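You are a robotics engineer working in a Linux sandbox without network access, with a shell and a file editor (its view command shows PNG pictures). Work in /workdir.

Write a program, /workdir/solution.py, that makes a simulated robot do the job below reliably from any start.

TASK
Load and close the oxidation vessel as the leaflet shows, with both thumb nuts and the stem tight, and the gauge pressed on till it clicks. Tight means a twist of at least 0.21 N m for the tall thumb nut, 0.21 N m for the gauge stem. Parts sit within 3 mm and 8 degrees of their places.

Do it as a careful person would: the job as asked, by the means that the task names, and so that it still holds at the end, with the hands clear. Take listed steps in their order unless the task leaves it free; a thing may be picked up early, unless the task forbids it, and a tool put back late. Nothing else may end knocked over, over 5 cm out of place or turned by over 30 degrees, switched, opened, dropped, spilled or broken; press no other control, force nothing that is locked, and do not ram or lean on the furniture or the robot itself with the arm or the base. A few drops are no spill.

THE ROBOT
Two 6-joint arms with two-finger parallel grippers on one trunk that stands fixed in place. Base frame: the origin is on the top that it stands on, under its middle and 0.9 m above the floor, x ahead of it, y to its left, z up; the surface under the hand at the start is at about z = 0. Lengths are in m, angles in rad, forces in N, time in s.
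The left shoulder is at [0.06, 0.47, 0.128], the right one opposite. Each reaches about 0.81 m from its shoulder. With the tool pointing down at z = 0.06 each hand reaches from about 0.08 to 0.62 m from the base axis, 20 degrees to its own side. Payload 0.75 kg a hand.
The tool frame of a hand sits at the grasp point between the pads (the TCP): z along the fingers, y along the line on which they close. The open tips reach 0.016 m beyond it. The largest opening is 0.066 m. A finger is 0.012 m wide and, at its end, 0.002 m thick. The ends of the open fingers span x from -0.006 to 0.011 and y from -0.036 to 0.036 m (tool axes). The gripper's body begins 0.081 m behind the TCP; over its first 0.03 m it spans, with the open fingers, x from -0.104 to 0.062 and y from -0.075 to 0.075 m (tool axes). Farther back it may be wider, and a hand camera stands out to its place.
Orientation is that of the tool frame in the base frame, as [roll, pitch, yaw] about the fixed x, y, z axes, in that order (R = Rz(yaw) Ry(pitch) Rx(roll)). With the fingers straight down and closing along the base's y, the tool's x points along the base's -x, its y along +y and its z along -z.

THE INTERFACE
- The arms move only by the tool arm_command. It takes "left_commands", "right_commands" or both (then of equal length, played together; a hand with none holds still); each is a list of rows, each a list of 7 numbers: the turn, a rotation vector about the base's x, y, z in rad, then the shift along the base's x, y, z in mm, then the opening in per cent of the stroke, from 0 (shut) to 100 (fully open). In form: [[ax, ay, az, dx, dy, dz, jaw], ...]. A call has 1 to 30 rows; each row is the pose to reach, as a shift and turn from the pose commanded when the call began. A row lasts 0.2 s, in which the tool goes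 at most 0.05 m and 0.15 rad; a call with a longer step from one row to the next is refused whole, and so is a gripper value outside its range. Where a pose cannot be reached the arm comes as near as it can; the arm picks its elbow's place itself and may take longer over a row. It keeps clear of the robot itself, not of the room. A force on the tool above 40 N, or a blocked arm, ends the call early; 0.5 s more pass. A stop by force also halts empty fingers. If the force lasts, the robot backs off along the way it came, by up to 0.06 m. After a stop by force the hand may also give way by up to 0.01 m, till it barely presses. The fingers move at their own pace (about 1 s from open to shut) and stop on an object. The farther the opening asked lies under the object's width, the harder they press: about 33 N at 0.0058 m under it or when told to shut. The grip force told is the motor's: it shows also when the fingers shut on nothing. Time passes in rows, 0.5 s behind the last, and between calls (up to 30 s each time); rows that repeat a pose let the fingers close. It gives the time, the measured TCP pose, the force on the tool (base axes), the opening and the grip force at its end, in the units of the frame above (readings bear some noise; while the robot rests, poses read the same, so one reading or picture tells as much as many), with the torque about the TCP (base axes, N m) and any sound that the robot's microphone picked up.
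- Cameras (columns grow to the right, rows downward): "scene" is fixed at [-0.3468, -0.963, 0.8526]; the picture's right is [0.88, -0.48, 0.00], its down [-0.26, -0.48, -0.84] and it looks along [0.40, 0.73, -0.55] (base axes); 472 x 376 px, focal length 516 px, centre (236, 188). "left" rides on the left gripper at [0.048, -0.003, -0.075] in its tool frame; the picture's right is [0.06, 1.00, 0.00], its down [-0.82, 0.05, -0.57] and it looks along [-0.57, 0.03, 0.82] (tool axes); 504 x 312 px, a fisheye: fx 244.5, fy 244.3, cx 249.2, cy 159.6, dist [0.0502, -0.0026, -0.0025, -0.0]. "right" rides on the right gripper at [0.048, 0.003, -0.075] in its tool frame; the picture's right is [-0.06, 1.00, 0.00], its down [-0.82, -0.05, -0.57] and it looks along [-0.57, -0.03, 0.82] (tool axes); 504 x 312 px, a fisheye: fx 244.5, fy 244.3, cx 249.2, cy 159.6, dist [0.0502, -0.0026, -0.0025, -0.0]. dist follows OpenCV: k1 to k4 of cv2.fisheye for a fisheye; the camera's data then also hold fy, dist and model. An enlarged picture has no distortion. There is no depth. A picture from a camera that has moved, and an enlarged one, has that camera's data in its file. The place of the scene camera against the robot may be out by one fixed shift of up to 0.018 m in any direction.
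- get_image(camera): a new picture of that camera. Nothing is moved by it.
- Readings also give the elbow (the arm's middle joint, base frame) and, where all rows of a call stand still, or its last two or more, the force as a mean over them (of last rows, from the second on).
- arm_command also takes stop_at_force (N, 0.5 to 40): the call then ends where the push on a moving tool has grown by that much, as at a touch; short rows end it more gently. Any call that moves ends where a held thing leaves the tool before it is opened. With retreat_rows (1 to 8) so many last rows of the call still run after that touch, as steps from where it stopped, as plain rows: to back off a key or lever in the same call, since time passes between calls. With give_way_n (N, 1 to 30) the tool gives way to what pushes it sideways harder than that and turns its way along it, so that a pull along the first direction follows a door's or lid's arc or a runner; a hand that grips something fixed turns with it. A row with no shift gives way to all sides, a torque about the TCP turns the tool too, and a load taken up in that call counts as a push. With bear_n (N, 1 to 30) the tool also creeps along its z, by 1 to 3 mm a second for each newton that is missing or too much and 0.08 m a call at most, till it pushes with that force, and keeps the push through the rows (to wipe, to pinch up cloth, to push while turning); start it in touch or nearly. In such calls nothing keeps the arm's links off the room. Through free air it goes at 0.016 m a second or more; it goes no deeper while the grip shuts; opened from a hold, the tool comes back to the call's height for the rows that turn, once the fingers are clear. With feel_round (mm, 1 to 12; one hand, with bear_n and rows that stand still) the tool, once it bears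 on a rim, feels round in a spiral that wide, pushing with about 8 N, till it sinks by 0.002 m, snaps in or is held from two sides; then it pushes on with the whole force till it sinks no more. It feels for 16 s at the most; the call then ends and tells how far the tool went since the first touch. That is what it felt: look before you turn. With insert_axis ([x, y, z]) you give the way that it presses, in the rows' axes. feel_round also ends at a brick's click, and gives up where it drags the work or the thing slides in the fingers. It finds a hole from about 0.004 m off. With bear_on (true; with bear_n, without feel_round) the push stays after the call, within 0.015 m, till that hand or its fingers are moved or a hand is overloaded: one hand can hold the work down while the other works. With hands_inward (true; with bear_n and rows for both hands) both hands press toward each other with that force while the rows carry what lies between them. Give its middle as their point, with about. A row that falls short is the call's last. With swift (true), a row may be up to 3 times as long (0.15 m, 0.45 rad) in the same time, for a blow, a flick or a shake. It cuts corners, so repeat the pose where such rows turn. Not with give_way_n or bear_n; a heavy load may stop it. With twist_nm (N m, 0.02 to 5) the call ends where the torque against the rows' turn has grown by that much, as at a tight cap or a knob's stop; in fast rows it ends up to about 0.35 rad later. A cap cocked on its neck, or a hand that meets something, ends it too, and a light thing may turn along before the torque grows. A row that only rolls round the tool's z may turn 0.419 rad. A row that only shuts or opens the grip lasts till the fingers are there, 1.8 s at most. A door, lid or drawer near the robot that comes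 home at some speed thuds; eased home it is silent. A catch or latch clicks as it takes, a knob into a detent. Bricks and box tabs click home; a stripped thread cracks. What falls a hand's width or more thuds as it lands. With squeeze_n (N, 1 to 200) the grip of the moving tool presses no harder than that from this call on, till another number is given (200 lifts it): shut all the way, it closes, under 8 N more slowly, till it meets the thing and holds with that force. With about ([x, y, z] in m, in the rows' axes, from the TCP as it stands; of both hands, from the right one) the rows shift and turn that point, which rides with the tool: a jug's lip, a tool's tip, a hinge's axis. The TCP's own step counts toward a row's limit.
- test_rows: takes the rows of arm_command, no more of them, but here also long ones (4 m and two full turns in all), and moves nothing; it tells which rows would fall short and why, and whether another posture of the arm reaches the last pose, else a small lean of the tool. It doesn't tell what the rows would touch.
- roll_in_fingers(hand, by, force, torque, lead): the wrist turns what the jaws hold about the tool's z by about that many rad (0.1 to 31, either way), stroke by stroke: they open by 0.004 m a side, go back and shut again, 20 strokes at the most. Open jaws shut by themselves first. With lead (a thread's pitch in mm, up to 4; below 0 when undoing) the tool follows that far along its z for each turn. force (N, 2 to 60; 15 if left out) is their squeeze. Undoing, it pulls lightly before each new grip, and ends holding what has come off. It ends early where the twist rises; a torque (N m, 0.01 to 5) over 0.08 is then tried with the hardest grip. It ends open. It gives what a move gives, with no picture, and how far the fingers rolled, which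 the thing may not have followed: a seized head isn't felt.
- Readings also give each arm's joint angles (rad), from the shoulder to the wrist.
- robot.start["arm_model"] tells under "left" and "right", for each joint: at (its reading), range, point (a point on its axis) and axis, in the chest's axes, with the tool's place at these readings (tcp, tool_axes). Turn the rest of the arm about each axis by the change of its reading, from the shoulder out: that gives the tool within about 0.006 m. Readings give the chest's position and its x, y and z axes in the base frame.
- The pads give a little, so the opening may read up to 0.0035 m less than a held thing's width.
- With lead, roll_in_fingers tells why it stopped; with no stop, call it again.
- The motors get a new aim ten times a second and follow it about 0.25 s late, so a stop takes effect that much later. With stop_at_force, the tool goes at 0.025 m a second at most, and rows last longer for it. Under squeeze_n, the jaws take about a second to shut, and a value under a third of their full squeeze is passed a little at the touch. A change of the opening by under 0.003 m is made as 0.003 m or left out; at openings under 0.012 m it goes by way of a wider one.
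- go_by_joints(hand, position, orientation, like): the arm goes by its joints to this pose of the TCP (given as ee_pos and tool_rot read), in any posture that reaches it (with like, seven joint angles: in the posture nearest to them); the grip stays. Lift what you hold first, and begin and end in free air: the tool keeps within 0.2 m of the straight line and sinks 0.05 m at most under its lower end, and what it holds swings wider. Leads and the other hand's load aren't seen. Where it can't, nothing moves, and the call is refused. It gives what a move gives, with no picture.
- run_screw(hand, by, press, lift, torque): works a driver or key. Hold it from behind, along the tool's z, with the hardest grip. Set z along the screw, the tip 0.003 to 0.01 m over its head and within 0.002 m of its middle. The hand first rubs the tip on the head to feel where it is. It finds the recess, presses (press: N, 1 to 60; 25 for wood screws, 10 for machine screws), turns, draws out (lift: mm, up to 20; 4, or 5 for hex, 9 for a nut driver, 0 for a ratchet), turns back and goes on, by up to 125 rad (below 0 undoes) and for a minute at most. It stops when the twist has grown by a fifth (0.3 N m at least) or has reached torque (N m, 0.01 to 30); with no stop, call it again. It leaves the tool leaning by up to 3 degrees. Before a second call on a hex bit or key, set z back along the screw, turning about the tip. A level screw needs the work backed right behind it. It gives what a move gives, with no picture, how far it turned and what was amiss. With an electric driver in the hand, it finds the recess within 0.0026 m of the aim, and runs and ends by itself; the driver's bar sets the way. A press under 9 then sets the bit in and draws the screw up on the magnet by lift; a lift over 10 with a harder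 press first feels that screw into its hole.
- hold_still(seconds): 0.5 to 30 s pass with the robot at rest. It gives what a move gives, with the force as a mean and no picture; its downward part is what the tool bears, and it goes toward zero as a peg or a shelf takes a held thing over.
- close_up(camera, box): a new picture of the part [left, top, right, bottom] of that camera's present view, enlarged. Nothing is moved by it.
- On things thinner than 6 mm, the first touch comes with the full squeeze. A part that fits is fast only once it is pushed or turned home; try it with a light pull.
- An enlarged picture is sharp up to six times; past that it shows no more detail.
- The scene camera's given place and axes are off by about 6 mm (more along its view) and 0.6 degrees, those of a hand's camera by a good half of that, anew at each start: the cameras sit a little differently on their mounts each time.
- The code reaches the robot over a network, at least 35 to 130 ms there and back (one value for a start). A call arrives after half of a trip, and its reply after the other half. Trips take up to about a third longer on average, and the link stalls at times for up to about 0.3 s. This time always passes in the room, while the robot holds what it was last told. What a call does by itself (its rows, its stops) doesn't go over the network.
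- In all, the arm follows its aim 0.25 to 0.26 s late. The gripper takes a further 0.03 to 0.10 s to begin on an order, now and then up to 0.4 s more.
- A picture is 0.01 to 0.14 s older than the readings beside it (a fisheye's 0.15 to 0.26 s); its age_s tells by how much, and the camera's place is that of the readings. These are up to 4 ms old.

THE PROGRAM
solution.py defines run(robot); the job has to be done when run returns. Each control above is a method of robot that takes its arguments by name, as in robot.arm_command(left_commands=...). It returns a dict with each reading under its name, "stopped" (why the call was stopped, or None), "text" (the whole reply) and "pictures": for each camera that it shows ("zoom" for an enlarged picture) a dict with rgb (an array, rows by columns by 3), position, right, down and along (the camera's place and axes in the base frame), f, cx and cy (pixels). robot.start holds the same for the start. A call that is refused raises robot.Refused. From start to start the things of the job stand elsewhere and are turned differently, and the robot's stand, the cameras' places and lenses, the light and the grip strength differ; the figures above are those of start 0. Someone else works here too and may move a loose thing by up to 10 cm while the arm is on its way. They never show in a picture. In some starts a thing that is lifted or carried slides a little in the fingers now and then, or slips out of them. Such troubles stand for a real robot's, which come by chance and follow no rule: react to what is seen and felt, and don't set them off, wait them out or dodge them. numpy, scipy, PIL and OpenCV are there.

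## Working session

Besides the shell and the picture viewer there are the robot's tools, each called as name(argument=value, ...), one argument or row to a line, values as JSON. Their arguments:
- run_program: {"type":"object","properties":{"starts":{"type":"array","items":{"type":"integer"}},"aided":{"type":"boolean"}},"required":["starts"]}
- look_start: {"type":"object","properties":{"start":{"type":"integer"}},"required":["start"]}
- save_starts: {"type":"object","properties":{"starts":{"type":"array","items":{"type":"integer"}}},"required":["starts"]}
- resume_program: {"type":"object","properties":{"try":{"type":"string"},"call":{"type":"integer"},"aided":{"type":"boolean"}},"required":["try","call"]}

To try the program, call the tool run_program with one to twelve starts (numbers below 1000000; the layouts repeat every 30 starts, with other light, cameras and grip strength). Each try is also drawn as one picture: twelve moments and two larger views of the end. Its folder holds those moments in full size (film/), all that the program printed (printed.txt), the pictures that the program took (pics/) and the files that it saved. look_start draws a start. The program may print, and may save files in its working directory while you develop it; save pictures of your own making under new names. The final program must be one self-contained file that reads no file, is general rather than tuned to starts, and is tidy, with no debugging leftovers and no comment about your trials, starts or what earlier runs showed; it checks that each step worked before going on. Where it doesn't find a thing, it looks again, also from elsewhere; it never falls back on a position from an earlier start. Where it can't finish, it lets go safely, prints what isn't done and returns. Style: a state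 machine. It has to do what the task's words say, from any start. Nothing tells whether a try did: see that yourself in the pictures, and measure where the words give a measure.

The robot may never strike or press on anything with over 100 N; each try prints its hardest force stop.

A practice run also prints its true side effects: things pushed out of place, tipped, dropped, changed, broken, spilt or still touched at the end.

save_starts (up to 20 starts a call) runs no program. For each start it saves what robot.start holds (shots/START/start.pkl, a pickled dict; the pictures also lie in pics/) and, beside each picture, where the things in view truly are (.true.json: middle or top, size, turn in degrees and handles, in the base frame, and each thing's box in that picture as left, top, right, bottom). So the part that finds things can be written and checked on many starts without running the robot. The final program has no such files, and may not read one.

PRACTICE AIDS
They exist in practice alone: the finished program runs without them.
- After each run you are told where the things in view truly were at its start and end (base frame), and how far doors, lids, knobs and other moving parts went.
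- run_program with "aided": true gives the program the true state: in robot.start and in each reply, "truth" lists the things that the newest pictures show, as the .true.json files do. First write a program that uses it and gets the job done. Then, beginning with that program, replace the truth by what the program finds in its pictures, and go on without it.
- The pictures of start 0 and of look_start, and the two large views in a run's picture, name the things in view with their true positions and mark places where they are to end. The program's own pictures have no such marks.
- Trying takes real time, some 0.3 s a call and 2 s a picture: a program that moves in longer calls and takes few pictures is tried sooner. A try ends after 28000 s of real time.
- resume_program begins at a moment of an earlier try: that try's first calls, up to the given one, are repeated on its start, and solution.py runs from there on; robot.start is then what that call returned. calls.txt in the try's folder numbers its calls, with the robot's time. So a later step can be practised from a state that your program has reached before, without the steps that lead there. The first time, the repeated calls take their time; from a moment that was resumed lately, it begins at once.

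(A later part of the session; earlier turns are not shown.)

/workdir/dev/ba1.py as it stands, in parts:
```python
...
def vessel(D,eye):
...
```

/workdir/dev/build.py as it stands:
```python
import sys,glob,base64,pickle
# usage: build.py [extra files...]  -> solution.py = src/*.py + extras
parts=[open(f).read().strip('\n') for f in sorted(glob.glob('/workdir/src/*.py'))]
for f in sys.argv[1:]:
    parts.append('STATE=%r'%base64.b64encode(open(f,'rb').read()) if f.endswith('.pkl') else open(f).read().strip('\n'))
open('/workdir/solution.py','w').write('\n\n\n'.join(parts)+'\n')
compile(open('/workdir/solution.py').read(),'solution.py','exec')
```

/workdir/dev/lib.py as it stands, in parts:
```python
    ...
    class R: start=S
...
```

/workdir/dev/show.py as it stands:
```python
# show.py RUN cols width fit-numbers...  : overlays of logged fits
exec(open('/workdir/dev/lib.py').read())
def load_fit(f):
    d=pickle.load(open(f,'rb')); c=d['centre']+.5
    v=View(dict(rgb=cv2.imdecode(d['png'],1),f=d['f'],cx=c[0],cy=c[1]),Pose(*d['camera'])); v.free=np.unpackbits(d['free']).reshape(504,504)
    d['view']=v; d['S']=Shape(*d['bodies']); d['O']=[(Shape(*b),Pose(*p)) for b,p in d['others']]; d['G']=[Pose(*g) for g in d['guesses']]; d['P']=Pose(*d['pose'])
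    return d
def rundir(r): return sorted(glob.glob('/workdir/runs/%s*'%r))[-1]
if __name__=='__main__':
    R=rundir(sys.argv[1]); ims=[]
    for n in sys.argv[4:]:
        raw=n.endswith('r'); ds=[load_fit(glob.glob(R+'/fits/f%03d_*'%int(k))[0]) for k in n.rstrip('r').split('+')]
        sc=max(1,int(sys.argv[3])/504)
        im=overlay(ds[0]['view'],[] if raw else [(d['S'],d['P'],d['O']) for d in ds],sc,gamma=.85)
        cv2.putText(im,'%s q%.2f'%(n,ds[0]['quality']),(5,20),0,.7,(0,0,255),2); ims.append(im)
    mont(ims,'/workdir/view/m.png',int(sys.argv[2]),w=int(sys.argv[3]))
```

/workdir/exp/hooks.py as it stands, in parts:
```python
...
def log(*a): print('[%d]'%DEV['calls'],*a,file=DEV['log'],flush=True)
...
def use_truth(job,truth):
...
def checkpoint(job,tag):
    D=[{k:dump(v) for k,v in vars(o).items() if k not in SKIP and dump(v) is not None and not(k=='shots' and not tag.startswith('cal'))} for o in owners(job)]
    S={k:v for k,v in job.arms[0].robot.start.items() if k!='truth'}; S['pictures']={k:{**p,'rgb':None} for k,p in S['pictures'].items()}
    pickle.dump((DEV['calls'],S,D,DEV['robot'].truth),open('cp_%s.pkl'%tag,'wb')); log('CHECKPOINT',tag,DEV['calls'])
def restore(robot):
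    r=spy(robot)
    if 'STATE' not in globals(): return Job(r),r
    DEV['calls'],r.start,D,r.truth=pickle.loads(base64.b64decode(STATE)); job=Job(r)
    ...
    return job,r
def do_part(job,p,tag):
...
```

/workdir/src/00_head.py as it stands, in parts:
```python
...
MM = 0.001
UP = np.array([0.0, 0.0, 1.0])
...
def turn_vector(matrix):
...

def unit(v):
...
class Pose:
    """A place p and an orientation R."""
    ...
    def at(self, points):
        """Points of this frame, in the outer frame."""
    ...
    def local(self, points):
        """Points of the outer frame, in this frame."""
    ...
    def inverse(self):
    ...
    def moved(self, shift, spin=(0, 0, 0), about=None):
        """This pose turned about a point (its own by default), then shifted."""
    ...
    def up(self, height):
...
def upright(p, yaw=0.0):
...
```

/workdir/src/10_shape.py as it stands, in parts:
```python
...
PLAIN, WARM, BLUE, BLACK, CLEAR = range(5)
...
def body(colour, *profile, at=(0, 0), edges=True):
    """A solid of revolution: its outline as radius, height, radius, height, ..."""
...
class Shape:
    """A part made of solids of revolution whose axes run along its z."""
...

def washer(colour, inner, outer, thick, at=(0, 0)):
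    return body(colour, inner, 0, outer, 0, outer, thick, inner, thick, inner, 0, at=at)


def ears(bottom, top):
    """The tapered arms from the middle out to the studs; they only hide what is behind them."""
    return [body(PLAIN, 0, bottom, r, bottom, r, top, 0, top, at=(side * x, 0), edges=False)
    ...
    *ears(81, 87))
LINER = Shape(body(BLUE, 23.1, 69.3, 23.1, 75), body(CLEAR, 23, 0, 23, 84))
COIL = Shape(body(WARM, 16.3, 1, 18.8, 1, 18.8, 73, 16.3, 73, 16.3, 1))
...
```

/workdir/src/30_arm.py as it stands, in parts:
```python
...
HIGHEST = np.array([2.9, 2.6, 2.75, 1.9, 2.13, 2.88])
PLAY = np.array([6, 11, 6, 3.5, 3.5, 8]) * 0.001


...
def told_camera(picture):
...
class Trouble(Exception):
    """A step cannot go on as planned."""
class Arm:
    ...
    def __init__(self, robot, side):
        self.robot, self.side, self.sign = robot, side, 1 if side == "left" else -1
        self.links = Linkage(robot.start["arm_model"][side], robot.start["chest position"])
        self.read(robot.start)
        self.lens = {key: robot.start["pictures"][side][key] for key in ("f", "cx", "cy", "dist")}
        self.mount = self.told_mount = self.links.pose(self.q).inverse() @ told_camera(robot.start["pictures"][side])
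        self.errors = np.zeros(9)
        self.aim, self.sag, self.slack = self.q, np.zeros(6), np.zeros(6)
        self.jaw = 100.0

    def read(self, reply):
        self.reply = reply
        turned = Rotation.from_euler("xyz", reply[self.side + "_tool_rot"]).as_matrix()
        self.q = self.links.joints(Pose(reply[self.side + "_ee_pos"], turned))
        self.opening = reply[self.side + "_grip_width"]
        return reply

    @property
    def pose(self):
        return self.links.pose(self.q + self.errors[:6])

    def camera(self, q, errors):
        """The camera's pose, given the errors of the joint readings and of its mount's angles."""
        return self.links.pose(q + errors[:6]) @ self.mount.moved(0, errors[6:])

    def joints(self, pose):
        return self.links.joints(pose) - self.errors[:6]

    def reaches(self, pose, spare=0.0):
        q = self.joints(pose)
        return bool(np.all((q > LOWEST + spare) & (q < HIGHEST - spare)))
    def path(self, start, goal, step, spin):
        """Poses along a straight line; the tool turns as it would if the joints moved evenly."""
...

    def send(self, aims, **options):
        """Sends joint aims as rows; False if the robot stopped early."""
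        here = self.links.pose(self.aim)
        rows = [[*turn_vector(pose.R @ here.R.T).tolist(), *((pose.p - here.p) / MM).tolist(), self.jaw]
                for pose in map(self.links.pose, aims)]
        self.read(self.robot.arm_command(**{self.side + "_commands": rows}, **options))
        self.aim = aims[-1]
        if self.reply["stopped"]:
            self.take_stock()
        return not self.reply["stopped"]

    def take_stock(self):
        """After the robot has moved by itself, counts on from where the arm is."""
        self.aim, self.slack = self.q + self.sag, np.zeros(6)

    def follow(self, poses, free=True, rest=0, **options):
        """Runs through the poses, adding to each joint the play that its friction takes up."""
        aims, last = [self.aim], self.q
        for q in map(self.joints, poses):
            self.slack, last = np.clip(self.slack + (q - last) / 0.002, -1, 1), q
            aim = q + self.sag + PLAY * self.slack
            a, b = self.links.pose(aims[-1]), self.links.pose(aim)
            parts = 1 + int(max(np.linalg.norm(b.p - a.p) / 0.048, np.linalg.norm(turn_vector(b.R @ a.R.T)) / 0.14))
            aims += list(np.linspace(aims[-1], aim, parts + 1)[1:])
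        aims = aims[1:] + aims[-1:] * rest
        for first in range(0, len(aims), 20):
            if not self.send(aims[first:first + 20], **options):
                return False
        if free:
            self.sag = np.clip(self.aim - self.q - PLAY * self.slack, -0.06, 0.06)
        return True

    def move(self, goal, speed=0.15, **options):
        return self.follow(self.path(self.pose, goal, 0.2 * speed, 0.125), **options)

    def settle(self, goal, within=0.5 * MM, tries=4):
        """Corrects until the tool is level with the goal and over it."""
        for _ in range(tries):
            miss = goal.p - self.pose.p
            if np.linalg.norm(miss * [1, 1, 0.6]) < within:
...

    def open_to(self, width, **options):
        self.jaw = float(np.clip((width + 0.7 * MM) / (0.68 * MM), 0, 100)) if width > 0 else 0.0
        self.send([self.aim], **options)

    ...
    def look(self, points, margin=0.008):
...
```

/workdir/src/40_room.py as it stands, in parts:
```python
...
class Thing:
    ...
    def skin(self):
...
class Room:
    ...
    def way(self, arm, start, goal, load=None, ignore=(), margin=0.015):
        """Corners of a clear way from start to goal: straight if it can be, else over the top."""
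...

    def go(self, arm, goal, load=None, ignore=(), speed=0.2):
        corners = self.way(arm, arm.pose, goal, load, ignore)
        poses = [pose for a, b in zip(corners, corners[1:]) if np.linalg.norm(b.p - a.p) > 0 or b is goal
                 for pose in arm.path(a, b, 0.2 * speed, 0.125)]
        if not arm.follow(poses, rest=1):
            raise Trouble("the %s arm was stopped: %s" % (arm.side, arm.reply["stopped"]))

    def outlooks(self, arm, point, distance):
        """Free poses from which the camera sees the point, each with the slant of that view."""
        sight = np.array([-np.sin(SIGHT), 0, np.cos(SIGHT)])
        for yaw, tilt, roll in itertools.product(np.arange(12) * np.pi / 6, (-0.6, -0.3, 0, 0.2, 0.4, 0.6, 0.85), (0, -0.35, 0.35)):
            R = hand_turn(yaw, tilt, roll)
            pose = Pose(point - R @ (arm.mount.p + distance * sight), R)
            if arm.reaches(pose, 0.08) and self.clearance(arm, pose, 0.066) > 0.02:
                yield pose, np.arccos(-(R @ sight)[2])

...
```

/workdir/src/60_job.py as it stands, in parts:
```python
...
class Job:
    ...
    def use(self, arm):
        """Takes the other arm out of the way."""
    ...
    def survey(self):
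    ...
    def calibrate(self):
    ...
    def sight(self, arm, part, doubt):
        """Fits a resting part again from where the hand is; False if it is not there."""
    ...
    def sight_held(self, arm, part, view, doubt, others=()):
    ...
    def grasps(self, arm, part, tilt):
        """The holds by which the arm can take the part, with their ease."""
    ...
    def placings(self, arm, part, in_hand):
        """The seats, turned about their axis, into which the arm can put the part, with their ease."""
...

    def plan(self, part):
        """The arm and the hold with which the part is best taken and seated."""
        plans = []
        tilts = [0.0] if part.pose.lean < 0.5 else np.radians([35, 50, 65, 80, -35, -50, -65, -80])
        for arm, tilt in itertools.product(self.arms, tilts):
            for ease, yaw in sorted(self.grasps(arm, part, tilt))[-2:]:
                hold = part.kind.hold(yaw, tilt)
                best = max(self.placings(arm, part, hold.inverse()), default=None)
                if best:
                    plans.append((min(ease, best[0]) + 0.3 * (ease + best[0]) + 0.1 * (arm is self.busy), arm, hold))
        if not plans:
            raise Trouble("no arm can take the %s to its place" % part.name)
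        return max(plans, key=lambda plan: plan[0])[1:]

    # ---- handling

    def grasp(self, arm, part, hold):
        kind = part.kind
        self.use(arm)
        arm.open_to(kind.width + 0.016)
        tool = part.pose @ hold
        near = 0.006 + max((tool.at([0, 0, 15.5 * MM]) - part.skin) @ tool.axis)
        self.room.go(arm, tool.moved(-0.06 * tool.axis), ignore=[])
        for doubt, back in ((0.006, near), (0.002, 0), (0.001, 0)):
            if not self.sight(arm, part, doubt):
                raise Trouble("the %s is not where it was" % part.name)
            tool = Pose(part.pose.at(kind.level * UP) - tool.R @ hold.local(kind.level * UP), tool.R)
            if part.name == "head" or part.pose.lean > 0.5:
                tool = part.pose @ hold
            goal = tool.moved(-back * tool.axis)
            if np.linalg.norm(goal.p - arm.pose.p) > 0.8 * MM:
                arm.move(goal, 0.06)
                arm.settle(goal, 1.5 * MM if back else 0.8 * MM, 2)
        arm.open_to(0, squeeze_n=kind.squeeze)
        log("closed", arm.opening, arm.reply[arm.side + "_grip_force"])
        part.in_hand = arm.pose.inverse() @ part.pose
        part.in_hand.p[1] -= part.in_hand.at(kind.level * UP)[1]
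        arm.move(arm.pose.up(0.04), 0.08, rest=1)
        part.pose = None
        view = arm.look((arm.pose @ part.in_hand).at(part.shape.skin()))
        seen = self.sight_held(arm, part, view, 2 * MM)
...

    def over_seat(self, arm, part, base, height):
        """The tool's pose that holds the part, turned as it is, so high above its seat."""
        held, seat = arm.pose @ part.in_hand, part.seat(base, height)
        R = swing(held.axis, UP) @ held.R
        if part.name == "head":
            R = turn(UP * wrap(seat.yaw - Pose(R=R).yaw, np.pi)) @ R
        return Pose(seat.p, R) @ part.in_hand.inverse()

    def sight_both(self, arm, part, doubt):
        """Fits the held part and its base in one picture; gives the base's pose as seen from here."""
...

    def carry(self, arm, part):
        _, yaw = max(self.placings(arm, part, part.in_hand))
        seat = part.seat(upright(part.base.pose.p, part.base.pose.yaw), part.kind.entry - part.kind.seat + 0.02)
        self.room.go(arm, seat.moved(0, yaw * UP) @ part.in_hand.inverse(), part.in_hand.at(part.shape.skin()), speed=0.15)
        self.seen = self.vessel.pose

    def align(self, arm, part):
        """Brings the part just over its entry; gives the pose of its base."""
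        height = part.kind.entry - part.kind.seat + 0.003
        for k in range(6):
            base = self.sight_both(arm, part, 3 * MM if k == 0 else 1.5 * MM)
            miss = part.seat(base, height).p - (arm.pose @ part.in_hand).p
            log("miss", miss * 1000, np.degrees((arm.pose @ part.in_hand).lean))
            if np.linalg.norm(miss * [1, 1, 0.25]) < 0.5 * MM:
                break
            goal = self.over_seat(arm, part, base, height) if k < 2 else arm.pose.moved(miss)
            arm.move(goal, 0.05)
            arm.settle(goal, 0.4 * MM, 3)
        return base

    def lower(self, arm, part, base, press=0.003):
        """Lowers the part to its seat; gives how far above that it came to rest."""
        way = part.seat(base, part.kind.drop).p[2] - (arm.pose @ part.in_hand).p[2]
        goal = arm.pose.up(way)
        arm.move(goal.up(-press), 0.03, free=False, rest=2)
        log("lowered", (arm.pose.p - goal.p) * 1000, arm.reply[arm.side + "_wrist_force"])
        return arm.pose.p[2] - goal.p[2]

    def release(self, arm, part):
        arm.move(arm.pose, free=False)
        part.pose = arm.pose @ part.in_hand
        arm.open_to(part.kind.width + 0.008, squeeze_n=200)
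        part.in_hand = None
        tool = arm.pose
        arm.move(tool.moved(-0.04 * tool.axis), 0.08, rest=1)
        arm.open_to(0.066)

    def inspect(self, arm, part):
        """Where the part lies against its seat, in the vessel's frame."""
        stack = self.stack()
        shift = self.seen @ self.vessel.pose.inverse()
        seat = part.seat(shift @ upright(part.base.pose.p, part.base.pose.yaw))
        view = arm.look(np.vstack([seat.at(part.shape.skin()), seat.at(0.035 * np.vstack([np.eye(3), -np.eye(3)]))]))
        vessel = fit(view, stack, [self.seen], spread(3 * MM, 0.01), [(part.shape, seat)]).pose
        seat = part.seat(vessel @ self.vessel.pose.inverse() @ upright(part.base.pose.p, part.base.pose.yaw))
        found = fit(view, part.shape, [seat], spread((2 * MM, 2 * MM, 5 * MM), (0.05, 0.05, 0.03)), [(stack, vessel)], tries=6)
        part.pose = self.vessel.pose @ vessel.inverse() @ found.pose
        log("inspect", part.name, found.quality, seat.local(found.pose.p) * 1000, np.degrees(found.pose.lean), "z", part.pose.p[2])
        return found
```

View /workdir/view/m.png

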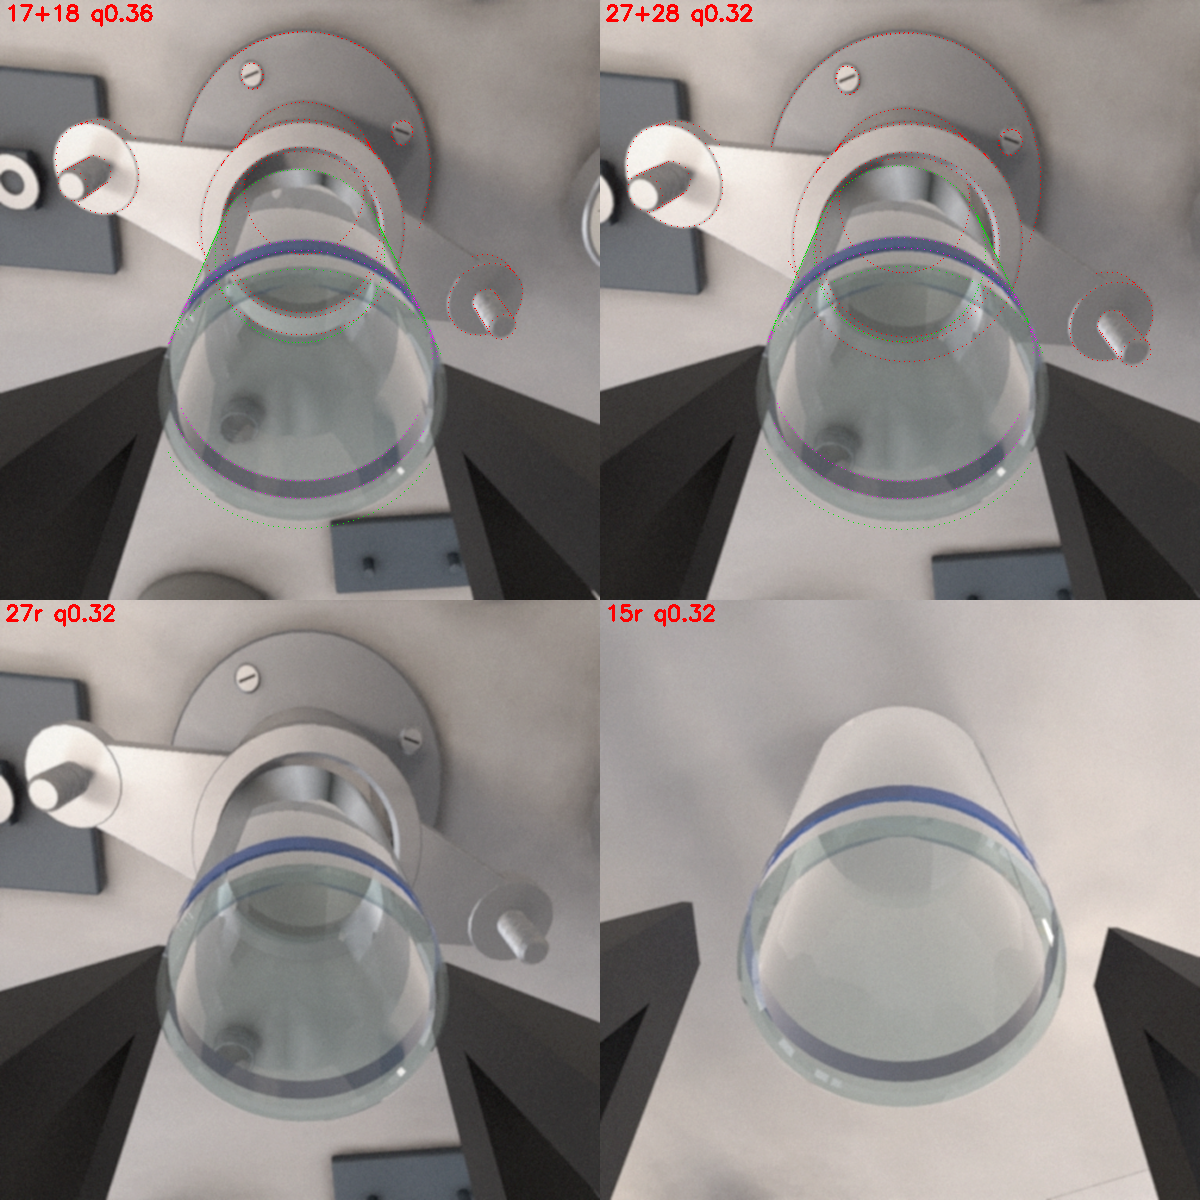

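```bash
cd /workdir; python3 - <<'E'
import re
s=open('src/30_arm.py').read()
s=s.replace('''PLAY = np.array([6, 11, 6, 3.5, 3.5, 8]) * 0.001
''','')
s=s.replace('''        self.mount = self.told_mount = self.links.pose(self.q).inverse() @ told_camera(robot.start["pictures"][side])
        self.errors = np.zeros(9)
        self.aim, self.sag, self.slack = self.q, np.zeros(6), np.zeros(6)
''','''        self.mount = self.told_mount = Pose(np.array([47.9, -2.85 * self.sign, -74.3]) * MM, Rotation.from_euler(
            "xyz", [-0.6125, 0.0007, np.pi / 2 - 0.06 * self.sign]).as_matrix())
        self.errors = np.zeros(9)
        self.aim = self.q
''')
a=s.index('    def send(self'); b=s.index('    def open_to(')
s=s[:a]+'''    def send(self, aims, **options):
        """Sends joint aims as rows; False if the robot stopped early."""
        here = self.links.pose(self.aim)
        rows = [[*turn_vector(pose.R @ here.R.T).tolist(), *((pose.p - here.p) / MM).tolist(), self.jaw]
                for pose in map(self.links.pose, aims)]
        self.read(self.robot.arm_command(**{self.side + "_commands": rows}, **options))
        self.aim = self.q if self.reply["stopped"] else aims[-1]
        return not self.reply["stopped"]

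    def follow(self, poses, free=True, rest=0, **options):
        """Runs through the poses. After a move through free air, the next counts from where it ended."""
        aims = [self.aim]
        for aim in map(self.joints, poses):
            a, b = self.links.pose(aims[-1]), self.links.pose(aim)
            parts = 1 + int(max(np.linalg.norm(b.p - a.p) / 0.048, np.linalg.norm(turn_vector(b.R @ a.R.T)) / 0.14))
            aims += list(np.linspace(aims[-1], aim, parts + 1)[1:])
        aims = aims[1:] + aims[-1:] * rest
        for first in range(0, len(aims), 30):
            if not self.send(aims[first:first + 30], **options):
                return False
        if free:
            self.aim = self.q
        return True

    def move(self, goal, speed=0.15, **options):
        return self.follow(self.path(self.aimed, goal, 0.2 * speed, 0.125), **options)

    def lead_in(self, goal):
        """The last poses before a goal. Coming the same way each time, the joints stick the same way."""
        outward = unit((goal.p - self.links.shoulder) * [1, 1, 0])
        back = 0.012 * UP + 0.008 * np.cross(UP, outward) + 0.004 * outward
        return [goal.moved(back * share) for share in (1, 1, 0.5, 0.15, 0)]

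    def approach(self, goal):
        """Backs off a little and comes down on the goal."""
        poses = self.lead_in(goal)
        return self.follow(self.path(self.aimed, poses[0], 0.03, 0.125)[:-1] + poses, rest=1)

'''+s[b:]
s=s.replace('''    def camera(self, q, errors):''','''    @property
    def aimed(self):
        """Where the tool would be if nothing held it back."""
        return self.links.pose(self.aim + self.errors[:6])

    def camera(self, q, errors):''')
open('src/30_arm.py','w').write(s)

s=open('src/10_shape.py').read()
s=s.replace('LINER = Shape(body(BLUE, 23.1, 69.3, 23.1, 75), body(CLEAR, 23, 0, 23, 84))','LINER = Shape(body(BLUE, 23.1, 71.7, 23.1, 77.4), body(CLEAR, 23, 0, 23, 84, 20.5, 84))')
s=s.replace('\n\n\n\n\ndef washer','\n\n\ndef washer')
open('src/10_shape.py','w').write(s)
E
cat dev/dims.py | head -60
```

```text
exec(open('/workdir/dev/lib.py').read())
from scipy.spatial import cKDTree
FIN=np.array([[8.6,0,15.5],[-1.1,0,15.5],[-23,6,-45],[8.6,2.1,15.5],[21,27.6,-45],[-23,27.6,-45],[21,6,-45]])*MM
def loadv(f):
    d=pickle.load(open(f,'rb')); h=d['side']; r=d['r']; tool=Pose(r[h+'_ee_pos'],rpy(r[h+'_tool_rot'])); g=r[h+'_grip_width']
    v=View(d['pic'],rawcam(d['pic']),[tool.at((FIN+[0,g/2-.002,0])*[1,s,1]) for s in(1,-1)]); v.d=d; return v
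def tpose(t,shape,yaw_only=False):
    if t['tilt']==0: return upright([*t['centre'][:2],t['foot_top_z'][0]],np.radians(t['yaw']))
def calib(name,build,D,fixed,data,loose=(.006,.04),it=14):
    sh=build(**D); F=[]
    for v,gs in data:
        f=fit(v,sh,gs,spread(*loose),tries=6); g=min(gs,key=lambda g:np.linalg.norm(turn_vector(g.R@f.pose.R.T))); F.append([v,g,f])
    free=[k for k in D if k not in fixed]; S=spread(*loose)
    for i in range(it):
        W=6 if i<3 else 4 if i<7 else 2.5
        sh=build(**D); H=np.eye(len(free))*2; b=0; pert=[build(**{**D,k:D[k]+.01}) for k in free]
        for e in F:
            v,g,f=e; f=e[2]=refine(v,sh,f.pose,g,S,(),(W,W))
            if f.quality<.12: continue
            o=Outline(v,sh,f.pose); off,c=nearest_edges(v,o.pixels,o.normal,o.warm,o.light,W)
            eye=f.pose.local(v.camera.p); st=4*np.linalg.norm(f.pose.at(sh.middle)-v.camera.p)/v.f
            dn=lambda P:((v.pixel(P)-o.pixels)*o.normal).sum(1)
            K=[]
            for s2 in pert:
                L=s2.edges(eye,st)[0]; d,j=cKDTree(L).query(o.local); K.append(dn(f.pose.at(L[j]))/.01*(d<3e-5))
            mid=f.pose.at(sh.middle)
            J=np.array([dn(f.pose.moved(x[:3],x[3:],mid).at(o.local))/1e-5 for x in np.eye(6)*1e-5]).T; K=np.array(K).T
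            w=.15*c*o.weight/(1+(off/(W/4))**2); A=np.linalg.inv(J.T@(J*w[:,None])+S); JK=J.T@(K*w[:,None])
            H+=K.T@(K*w[:,None])-JK.T@A@JK; b=b+K.T@(w*off)
        d=np.linalg.solve(H,b); D={**D,**{k:D[k]+np.clip(x,-.6,.6) for k,x in zip(free,d)}}
    print(name,{k:round(float(x),2) for k,x in D.items()},'\n   q',[round(e[2].quality,2) for e in F])
    return build(**D),F
def data_for(nm,key,shape):
    out=[]
    for st in(7,3):
        T=[t for t in pickle.load(open(f'/workdir/runs/009_start{st}/start.pkl','rb'))['truth'] if t['name']==nm][0]
        for j in range(4):
            v=loadv(f'/workdir/runs/009_start{st}/{key}{j}.pkl')
            if T['tilt']==0: gs=[tpose(T,shape)]
            else:
                gs=[]
                for a in np.arange(0,6.28,.26):
                    R=turn(a*UP)@turn([0,np.radians(T['tilt']),0]); gs.append(Pose(T['centre']-R@shape.middle,R))
            out.append((v,gs))
    return out
P={}
P['head']=('steel vessel head',lambda R,zd,c,Rf,zf,Rn,zn,ys,Rb,zb,Rh:Shape(body(PLAIN,0,0,Rf,0,Rf,zf,R,zf,R,zd-c,R-c,zd,Rn,zd,Rn,zn-.7,Rn-.7,zn,0,zn),*[body(PLAIN,Rh,0,Rb,0,Rb,zb,Rh,zb,Rh,0,at=(s*ys,0)) for s in(1,-1)],*[body(PLAIN,0,0,r,0,r,zb-.5,0,zb-.5,at=(s*x,0),edges=False) for s in(1,-1) for x,r in((30,15),(45,11))]),dict(R=28,zd=38,c=1.5,Rf=31,zf=7,Rn=4,zn=50,ys=62,Rb=12,zb=8,Rh=4.7),['ys'])
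P['gasket']=('copper gasket',lambda R,r,h:Shape(body(WARM,r,0,R,0,R,h,r,h,r,0)),dict(R=12,r=5.4,h=2),['R'])
P['washer']=('steel washer',lambda R,r,h:Shape(body(PLAIN,r,0,R,0,R,h,r,h,r,0)),dict(R=10,r=4.7,h=2),['R'])
P['ring']=('black seal ring',lambda R,r,h:Shape(body(BLACK,r,0,R,0,R,h,r,h,r,0)),dict(R=29.5,r=24.5,h=4),['R'])
P['nut']=('tall thumb nut',lambda r,rc,zc,Rs,z1,Rk,c,H:Shape(body(WARM,r,20,r,zc,rc,0,Rs,0,Rs,z1),body(BLACK,Rs,z1,Rk,z1,Rk,H-c,Rk-c,H,0,H)),dict(r=4.3,rc=5.6,zc=1.3,Rs=8,z1=26,Rk=13.7,c=1.2,H=40),['H'])
P['stem']=('gauge stem',lambda Rk,z1,Rt,z2,Rs,H,rc,r,zc:Shape(body(PLAIN,0,0,Rk,0,Rk,z1,Rt,z1,Rt,z2),body(WARM,Rt,z2,Rs,z2,Rs,H,rc,H,r,H-zc,r,H-12)),dict(Rk=13.7,z1=16,Rt=6,z2=44,Rs=10,H=61,rc=6.2,r=4.3,zc=2),['H'])
P['gauge']=('pressure gauge',lambda Rp,z1,R,z2,Rd,H,Rc:Shape(body(WARM,0,0,Rp,0,Rp,z1),body(PLAIN,0,z1,R,z1,R,z2,Rd,H,0,H),body(BLACK,Rc,H,Rc,H+.5,0,H+.5)),dict(Rp=4,z1=17,R=26,z2=37,Rd=24,H=38.5,Rc=2),['R','H'])
P['cover']=('white liner cover',lambda z0,R,z1,c,Rk,H,ck:Shape(body(PLAIN,0,0,20,0,20,z0,edges=False),body(PLAIN,0,z0,R,z0,R,z1-c,R-c,z1,Rk,z1,Rk,H-ck,Rk-ck,H,0,H)),dict(z0=3,R=23,z1=9,c=.7,Rk=7.5,H=17,ck=1),['R','H'])
P['liner']=('glass liner',lambda R,z0,z1:Shape(body(BLUE,R,z0,R,z1)),dict(R=23.1,z0=70,z1=75),['R','z1'])
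P['coil']=('copper coil',lambda R,r,H:Shape(body(WARM,r,1,R,1,R,H,r,H,r,1)),dict(R=18.8,r=16,H=72),['R'])
P['spring']=('hold-down spring',lambda R,r,H:Shape(body(PLAIN,r,1,R,1,R,H,r,H,r,1)),dict(R=11.2,r=9.3,H=15),['R'])
if __name__=='__main__':
    ims=[]
    for key in sys.argv[1:] or P:
```

```bash
cd /workdir; python3 - <<'E'
s=open('src/40_room.py').read()
a=s.index('    def go(self'); b=s.index('    def outlooks(')
s=s[:a]+'''    def go(self, arm, goal, load=None, ignore=(), speed=0.2, exact=False):
        last = arm.lead_in(goal) if exact else [goal]
        corners = self.way(arm, arm.aimed, last[0], load, ignore)
        poses = [pose for a, b in zip(corners, corners[1:]) if np.linalg.norm(b.p - a.p) > 0 or b is last[0]
                 for pose in arm.path(a, b, 0.2 * speed, 0.125)]
        if not arm.follow(poses + last[1:], rest=1):
            raise Trouble("the %s arm was stopped: %s" % (arm.side, arm.reply["stopped"]))

'''+s[b:]
open('src/40_room.py','w').write(s)

s=open('src/60_job.py').read()
a=s.index('    def plan(self'); b=s.index('    def over_seat(')
s=s[:a]+'''    def plan(self, part):
        """The arm and the hold with which the part is best taken and seated."""
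        plans = []
        for tilts in ([0], [15, -15], [30, -30], [45, -45]) if part.pose.lean < 0.5 else ([35, 50, 65, -35, -50, -65], [80, -80]):
            for arm, tilt in itertools.product(self.arms, np.radians(tilts)):
                for ease, yaw in sorted(self.grasps(arm, part, tilt))[-2:]:
                    hold = part.kind.hold(yaw, tilt)
                    best = max(self.placings(arm, part, hold.inverse()), default=None)
                    if best:
                        plans.append((min(ease, best[0]) + 0.3 * (ease + best[0]) + 0.1 * (arm is self.busy)
                                      - 0.6 * abs(tilt), arm, hold))
            if plans and max(plan[0] for plan in plans) > 0.6:
                break
        if not plans:
            raise Trouble("no arm can take the %s to its place" % part.name)
        return max(plans, key=lambda plan: plan[0])[1:]

    # ---- handling

    def grasp(self, arm, part, hold):
        kind = part.kind
        self.use(arm)
        arm.open_to(kind.width + 0.016)
        tool = part.pose @ hold
        near = 0.006 + max((tool.at([0, 0, 15.5 * MM]) - part.skin) @ tool.axis)

        def target(doubt):
            if not self.sight(arm, part, doubt):
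                raise Trouble("the %s is not where it was" % part.name)
            if part.name == "head" or part.pose.lean > 0.5:
                return part.pose @ hold
            return Pose(part.pose.at(kind.level * UP) - tool.R @ hold.local(kind.level * UP), tool.R)

        self.room.go(arm, tool.moved(-(near + 0.035) * tool.axis), exact=True)
        goal = target(0.006)
        for _ in range(3):
            arm.approach(goal.moved(-near * goal.axis))
            goal = target(0.002)
            miss = arm.pose.local(goal.p)
            log("grasp miss", miss * 1000, near)
            if np.hypot(*miss[:2]) < 1.3 * MM:
                break
        arm.move(goal.moved(-0.7 * MM * goal.axis), 0.04, rest=1)
        goal = target(0.001)
        miss = arm.pose.local(goal.p)
        log("grasp miss", miss * 1000)
        if miss[2] > 0.8 * MM:
            arm.move(arm.pose.moved(miss[2] * goal.axis))
        arm.open_to(0, squeeze_n=kind.squeeze)
        log("closed", arm.opening, arm.reply[arm.side + "_grip_force"], arm.pose.local(goal.p) * 1000)
        part.in_hand = arm.pose.inverse() @ part.pose
        part.in_hand.p[1] -= part.in_hand.at(kind.level * UP)[1]
        arm.move(arm.pose.up(0.04), 0.08, rest=1)
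        part.pose = None
        view = arm.look((arm.pose @ part.in_hand).at(part.shape.skin()))
        seen = self.sight_held(arm, part, view, 2 * MM)
        log("held", arm.opening, part.in_hand.at(kind.level * UP) * 1000, np.degrees(turn_vector(part.in_hand.R @ hold.R)))
        if not seen or abs(arm.opening - kind.width) > 0.006:
            raise Trouble("the %s is not in the hand" % part.name)

'''+s[b:]
a=s.index('    def carry(self'); b=s.index('    def inspect(')
s=s[:a]+'''    def carry(self, arm, part):
        _, yaw = max(self.placings(arm, part, part.in_hand))
        seat = part.seat(upright(part.base.pose.p, part.base.pose.yaw), part.kind.entry - part.kind.seat + 0.012)
        self.room.go(arm, seat.moved(0, yaw * UP) @ part.in_hand.inverse(), part.in_hand.at(part.shape.skin()),
                     speed=0.15, exact=True)
        self.seen = self.vessel.pose

    def align(self, arm, part):
        """Brings the part just over its entry; gives the pose of its base."""
        height = part.kind.entry - part.kind.seat + 0.003
        for k in range(7):
            base = self.sight_both(arm, part, 3 * MM if k == 0 else 1.5 * MM)
            held = arm.pose @ part.in_hand
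            miss = part.seat(base, height).p - held.p
            log("miss", miss * 1000, np.degrees(held.lean))
            if k == 6 or np.linalg.norm(miss * [1, 1, 0.15]) < (0.5 + 0.08 * k) * MM and held.lean < 0.02 + 0.005 * k:
                break
            arm.approach(self.over_seat(arm, part, base, height))
        return base

    def lower(self, arm, part, base, press=0.004):
        """Lowers the part to its seat; gives how far above that it came to rest."""
        kind = part.kind
        for height in (kind.entry - kind.seat - 0.009, kind.drop):
            if height >= kind.drop:
                way = part.seat(base, height).p[2] - (arm.pose @ part.in_hand).p[2]
                goal = arm.pose.up(way)
                arm.move(goal.up(-press * (height == kind.drop)), 0.03, free=False, rest=2)
                log("lowered", (arm.pose.p - goal.p) * 1000, arm.reply[arm.side + "_wrist_force"])
                base = self.sight_both(arm, part, 2 * MM)
                log("  seen", ((arm.pose @ part.in_hand).p - part.seat(base).p) * 1000)
                if arm.pose.p[2] - goal.p[2] > 0.004:
                    break
        return arm.pose.p[2] - goal.p[2]

    def release(self, arm, part):
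        part.pose = arm.pose @ part.in_hand
        arm.move(arm.aimed.up(max(arm.pose.p[2] - arm.aimed.p[2], 0)), free=False)
        arm.open_to(part.kind.width + 0.008, squeeze_n=200)
        part.in_hand = None
        tool = arm.pose
        arm.move(tool.moved(-0.04 * tool.axis), 0.08)
        arm.open_to(0.066)

'''+s[b:]
open('src/60_job.py','w').write(s)
E
cat > exp/e7.py <<'E'
def run(robot):
    job,r=restore(robot)
    try:
        if job.vessel.pose is None:
            job.survey(); job.calibrate(); use_truth(job,r.truth); checkpoint(job,'cal')
        v=job.vessel.pose.p
        first=[0,1,2,3,4] if abs(v[0]-.29)<.02 else [4,5,6,7,10]
        if first[0]==4:
            for i in (0,2): p=job.parts[i]; p.real=p.pose
        for i in first:
            p=job.parts[i]
            if p.seated: continue
            if i==4 and not job.parts[2].seated: p.base=job.vessel; p.kind.seat=.0879; p.kind.entry=.093
            do_part(job,p,'p%d'%i)
    except Trouble as e: print('TROUBLE',e)
E
python3 dev/build.py exp/hooks.py exp/e7.py
```

```text
(no output)
```

run_program(
  starts=[4,0],
  aided=true,
)

```text
start 4: the program ran to its end; ended at 157 s after 87 calls; force stops 0; side effects: none; picture: runs/017_start4/film.png
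truly, at the start (base frame, m): glass liner middle [0.443, 0.158, 0.042], turned 153.0 degrees; copper coil middle [0.55, 0.285, 0.037], turned 124.0 degrees; white liner cover middle [0.388, -0.012, 0.009], turned 159.0 degrees; hold-down spring middle [0.171, 0.017, 0.008], turned -180.0 degrees; black seal ring middle [0.23, 0.248, 0.018], turned -77.0 degrees; steel vessel head middle [0.322, -0.268, 0.025], turned -73.0 degrees; steel washer middle [0.246, 0.18, 0.017], turned -77.0 degrees; steel washer middle [0.257, 0.132, 0.017], turned -77.0 degrees; copper gasket middle [0.137, -0.175, 0.017], turned -67.0 degrees; tall thumb nut middle [0.097, 0.147, 0.012], turned -173.0 degrees; tall thumb nut middle [0.221, -0.314, 0.014], turned -167.0 degrees; gauge stem middle [0.396, -0.092, 0.012], turned 53.0 degrees; pressure gauge middle [0.328, -0.105, 0.02], turned -115.0 degrees; rib board middle [0.244, 0.19, 0.008], turned -77.0 degrees; peg board middle [0.132, -0.164, 0.011], turned -67.0 degrees; leaflet middle [0.586, -0.168, 0.133], turned -79.0 degrees
truly, at the end (base frame, m): glass liner middle [0.291, 0.021, 0.062], turned 66.0 degrees; copper coil middle [0.615, 0.233, 0.037], turned 124.0 degrees; white liner cover middle [0.388, -0.012, 0.009], turned 159.0 degrees; hold-down spring middle [0.171, 0.017, 0.008], turned -180.0 degrees; black seal ring middle [0.23, 0.248, 0.018], turned -77.0 degrees; steel vessel head middle [0.322, -0.268, 0.025], turned -73.0 degrees; steel washer middle [0.246, 0.18, 0.017], turned -77.0 degrees; steel washer middle [0.257, 0.132, 0.017], turned -77.0 degrees; copper gasket middle [0.137, -0.175, 0.017], turned -67.0 degrees; tall thumb nut middle [0.097, 0.147, 0.012], turned -173.0 degrees; tall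 thumb nut middle [0.221, -0.314, 0.014], turned -167.0 degrees; gauge stem middle [0.396, -0.092, 0.012], turned 53.0 degrees; pressure gauge middle [0.328, -0.105, 0.02], turned -115.0 degrees; rib board middle [0.244, 0.19, 0.008], turned -77.0 degrees; steel ball pot middle [0.307, -0.602, 0.016], turned -78.0 degrees; black ball cup middle [0.2, -0.6, 0.006], turned -90.0 degrees
TROUBLE the coil is not where it was

start 0: the program ran to its end; ended at 125 s after 64 calls; force stops 0; side effects: ox seal is still touched; picture: runs/017_start0/film.png
truly, at the start (base frame, m): glass liner middle [0.368, -0.113, 0.042], turned 10.0 degrees; copper coil middle [0.3, 0.113, 0.037], turned -103.0 degrees; white liner cover middle [0.444, 0.242, 0.009], turned -85.0 degrees; hold-down spring middle [0.162, 0.303, 0.008], turned -74.0 degrees; black seal ring middle [0.081, 0.216, 0.018], turned -89.0 degrees; steel vessel head middle [0.276, -0.347, 0.025], turned 48.0 degrees; copper gasket middle [0.108, -0.165, 0.017], turned -81.0 degrees; tall thumb nut middle [0.08, -0.042, 0.016], turned 87.0 degrees; tall thumb nut middle [0.328, -0.041, 0.012], turned -37.0 degrees; gauge stem middle [0.327, -0.196, 0.012], turned -126.0 degrees; pressure gauge middle [0.215, -0.136, 0.02], turned 123.0 degrees; leaflet middle [0.55, -0.171, 0.133], turned -99.0 degrees; rib board middle [0.082, 0.156, 0.008], turned -89.0 degrees; peg board middle [0.106, -0.153, 0.011], turned -81.0 degrees
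truly, at the end (base frame, m): glass liner middle [0.368, -0.113, 0.042], turned 10.0 degrees; copper coil middle [0.3, 0.113, 0.037], turned -103.0 degrees; white liner cover middle [0.444, 0.242, 0.009], turned -85.0 degrees; hold-down spring middle [0.162, 0.303, 0.008], turned -74.0 degrees; black seal ring middle [0.08, 0.223, 0.052], turned -90.0 degrees; steel vessel head middle [0.276, -0.347, 0.025], turned 48.0 degrees; copper gasket middle [0.108, -0.165, 0.017], turned -81.0 degrees; tall thumb nut middle [0.08, -0.042, 0.016], turned 87.0 degrees; tall thumb nut middle [0.328, -0.041, 0.012], turned -37.0 degrees; gauge stem middle [0.327, -0.196, 0.012], turned -126.0 degrees; pressure gauge middle [0.215, -0.136, 0.02], turned 123.0 degrees; rib board middle [0.082, 0.157, 0.008], turned -89.0 degrees; steel ball pot middle [0.257, -0.652, 0.016], turned -78.0 degrees; peg board middle [0.106, -0.153, 0.011], turned -81.0 degrees; black ball cup middle [0.15, -0.65, 0.006], turned -90.0 degrees; computer mouse middle [-0.02, 0.628, 0.019], turned -95.0 degrees
TROUBLE the ring is not in the hand
```

```bash
cd /workdir; tail -n +13 runs/017_start4/log.txt | cut -c1-220;  tail -n +13 runs/017_start0/log.txt | cut -c1-220
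```

```text
[53] CHECKPOINT cal 53
[53] PLAN liner left
[57] f013_LINER q 0.40 n 761 p [443.1 159.7  -0.7] d [ 0.3  1.6 -0.7] lean 0.3
[59] f014_LINER q 0.38 n 905 p [442.8 160.2  -1.3] d [-0.2  0.3 -0.6] lean 0.5
[59] grasp miss [-1.7934  1.244  17.8691] 0.01950000000000001
[61] f015_LINER q 0.36 n 915 p [442.8 160.2  -1.4] d [-0.1 -0.1 -0. ] lean 0.5
[61] grasp miss [ 1.3126 -0.2248 17.6848] 0.01950000000000001
[63] f016_LINER q 0.36 n 938 p [442.8 160.5  -1.4] d [ 0.1  0.2 -0. ] lean 0.6
[63] grasp miss [-0.7775  1.5344 24.3446] 0.01950000000000001
[65] f017_LINER q 0.39 n 955 p [443.1 160.1  -1. ] d [ 0.2 -0.2  0.4] lean 0.4
[65] grasp miss [-0.7701 -1.9126  2.9441]
[67] closed 0.0458 9.7 [-0.8783 -1.4992  2.3265]
[69] f018_LINER q 0.40 n 862 p [436.3 165.   22.5] d [-0.4  0.4 -0.2] lean 2.5
[69] held 0.0458 [ 2.3483  0.5533 12.0152] [-1.2653 -0.2655  0.1627]
[70] CHECKPOINT p0_over 70
[71] f019_LINER q 0.41 n 720 p [293.7  13.8 103.4] d [ 0.1  0.  -0.3] lean 2.1
[71] f020_VESSEL q 0.51 n 723 p [293.1  21.5  -1. ] d [ 1.4  0.9 -1. ] lean 0.4
[71] miss [ -1.1441   7.3076 -13.3829] 2.0631991768836633
[73] f021_LINER q 0.42 n 746 p [291.9  20.9  90.4] d [-0.3 -0.2  0.2] lean 0.6
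[73] f022_VESSEL q 0.47 n 871 p [293.1  21.2  -0.7] d [-0.1 -0.3  0.3] lean 0.4
[73] miss [ 0.5637  0.0838 -0.1358] 0.5853128553321648
[73] CHECKPOINT p0_aligned 73
[74] lowered [-0.7191  1.2998  2.0579] [2.6, -4.2, -0.6]
[75] f023_LINER q 0.42 n 712 p [292.1  22.   80.4] d [ 0.2 -0.1  0.1] lean 0.9
[75] f024_VESSEL q 0.48 n 911 p [293.4  21.9  -0.7] d [0.4 0.7 0. ] lean 0.4
[75]   seen [-1.2078  0.1814 61.0921]
[76] lowered [ 0.3045 -0.0517  5.3795] [4.2, -7.7, 2.0]
[77] f025_LINER q 0.45 n 602 p [292.8  20.2  24.7] d [-0.5 -0.1  0.4] lean 2.0
[77] f026_VESSEL q 0.52 n 869 p [292.1  21.8   0.1] d [-1.  -0.1  0.8] lean 0.3
[77]   seen [ 0.6986 -1.5396  4.5571]
[82] f027_VESSEL q 0.49 n 1052 p [292.1  22.    0.5] d [-0.   0.2  0.3] lean 0.3
[82] f028_LINER q 0.44 n 670 p [294.4  21.9  18.7] d [ 1.3  0.5 -1.8] lean 1.4
[82] inspect liner 0.4355838437377589 [-0.0785 -2.3345 -1.8004] 1.4070047388721163 z 0.01819959137026967
[82] CHECKPOINT p0 82
[82] TRUTH [{'name': 'glass liner', 'centre': [0.291, 0.021, 0.062], 'size': [0.046, 0.046, 0.084], 'yaw': 66.0, 'tilt': 0, 'foot_top_z': [0.02, 0.104]}]
[82] PLAN coil left
[85] f029_COIL q 0.73 n 420 p [548.9 287.4  -1.3] d [-1.1  2.5 -1.3] lean 0.2
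[87] f030_COIL q 0.00 n 517 p [549.  287.6  -1.3] d [0.1 0.2 0. ] lean 0.2
[53] CHECKPOINT cal 53
[53] PLAN ring left
[57] f013_RING q 0.84 n 524 p [ 80.1 218.2  16.2] d [-0.9  2.2  0.2] lean 0.1
[59] f014_RING q 0.72 n 650 p [ 80.  218.3  16.1] d [-0.1  0.1 -0.1] lean 0.3
[59] grasp miss [-0.3556  0.4078 10.8487] 0.010999999999999996
[61] f015_RING q 0.70 n 691 p [ 79.9 218.2  16.1] d [-0.1 -0.1 -0. ] lean 0.3
[61] grasp miss [-0.3751  0.4624  0.6777]
[62] closed 0.0418 3.6 [-0.964   0.097  -0.5622]
[64] f016_RING q 0.08 n 498 p [ 80.  224.   48.3] d [ 0.4 -0.8 -1.9] lean 1.7
[64] held 0.0354 [ 2.507  -0.     10.9465] [0.0566 0.1693 0.2473]
```

```bash
cd /workdir; python3 dev/show.py 017_start0 3 500 14 15 16r; cp view/m.png view/m2.png; python3 dev/show.py 017_start4 3 500 17 25+26 27+28 29 30r 18
```

```text
(no output)
```

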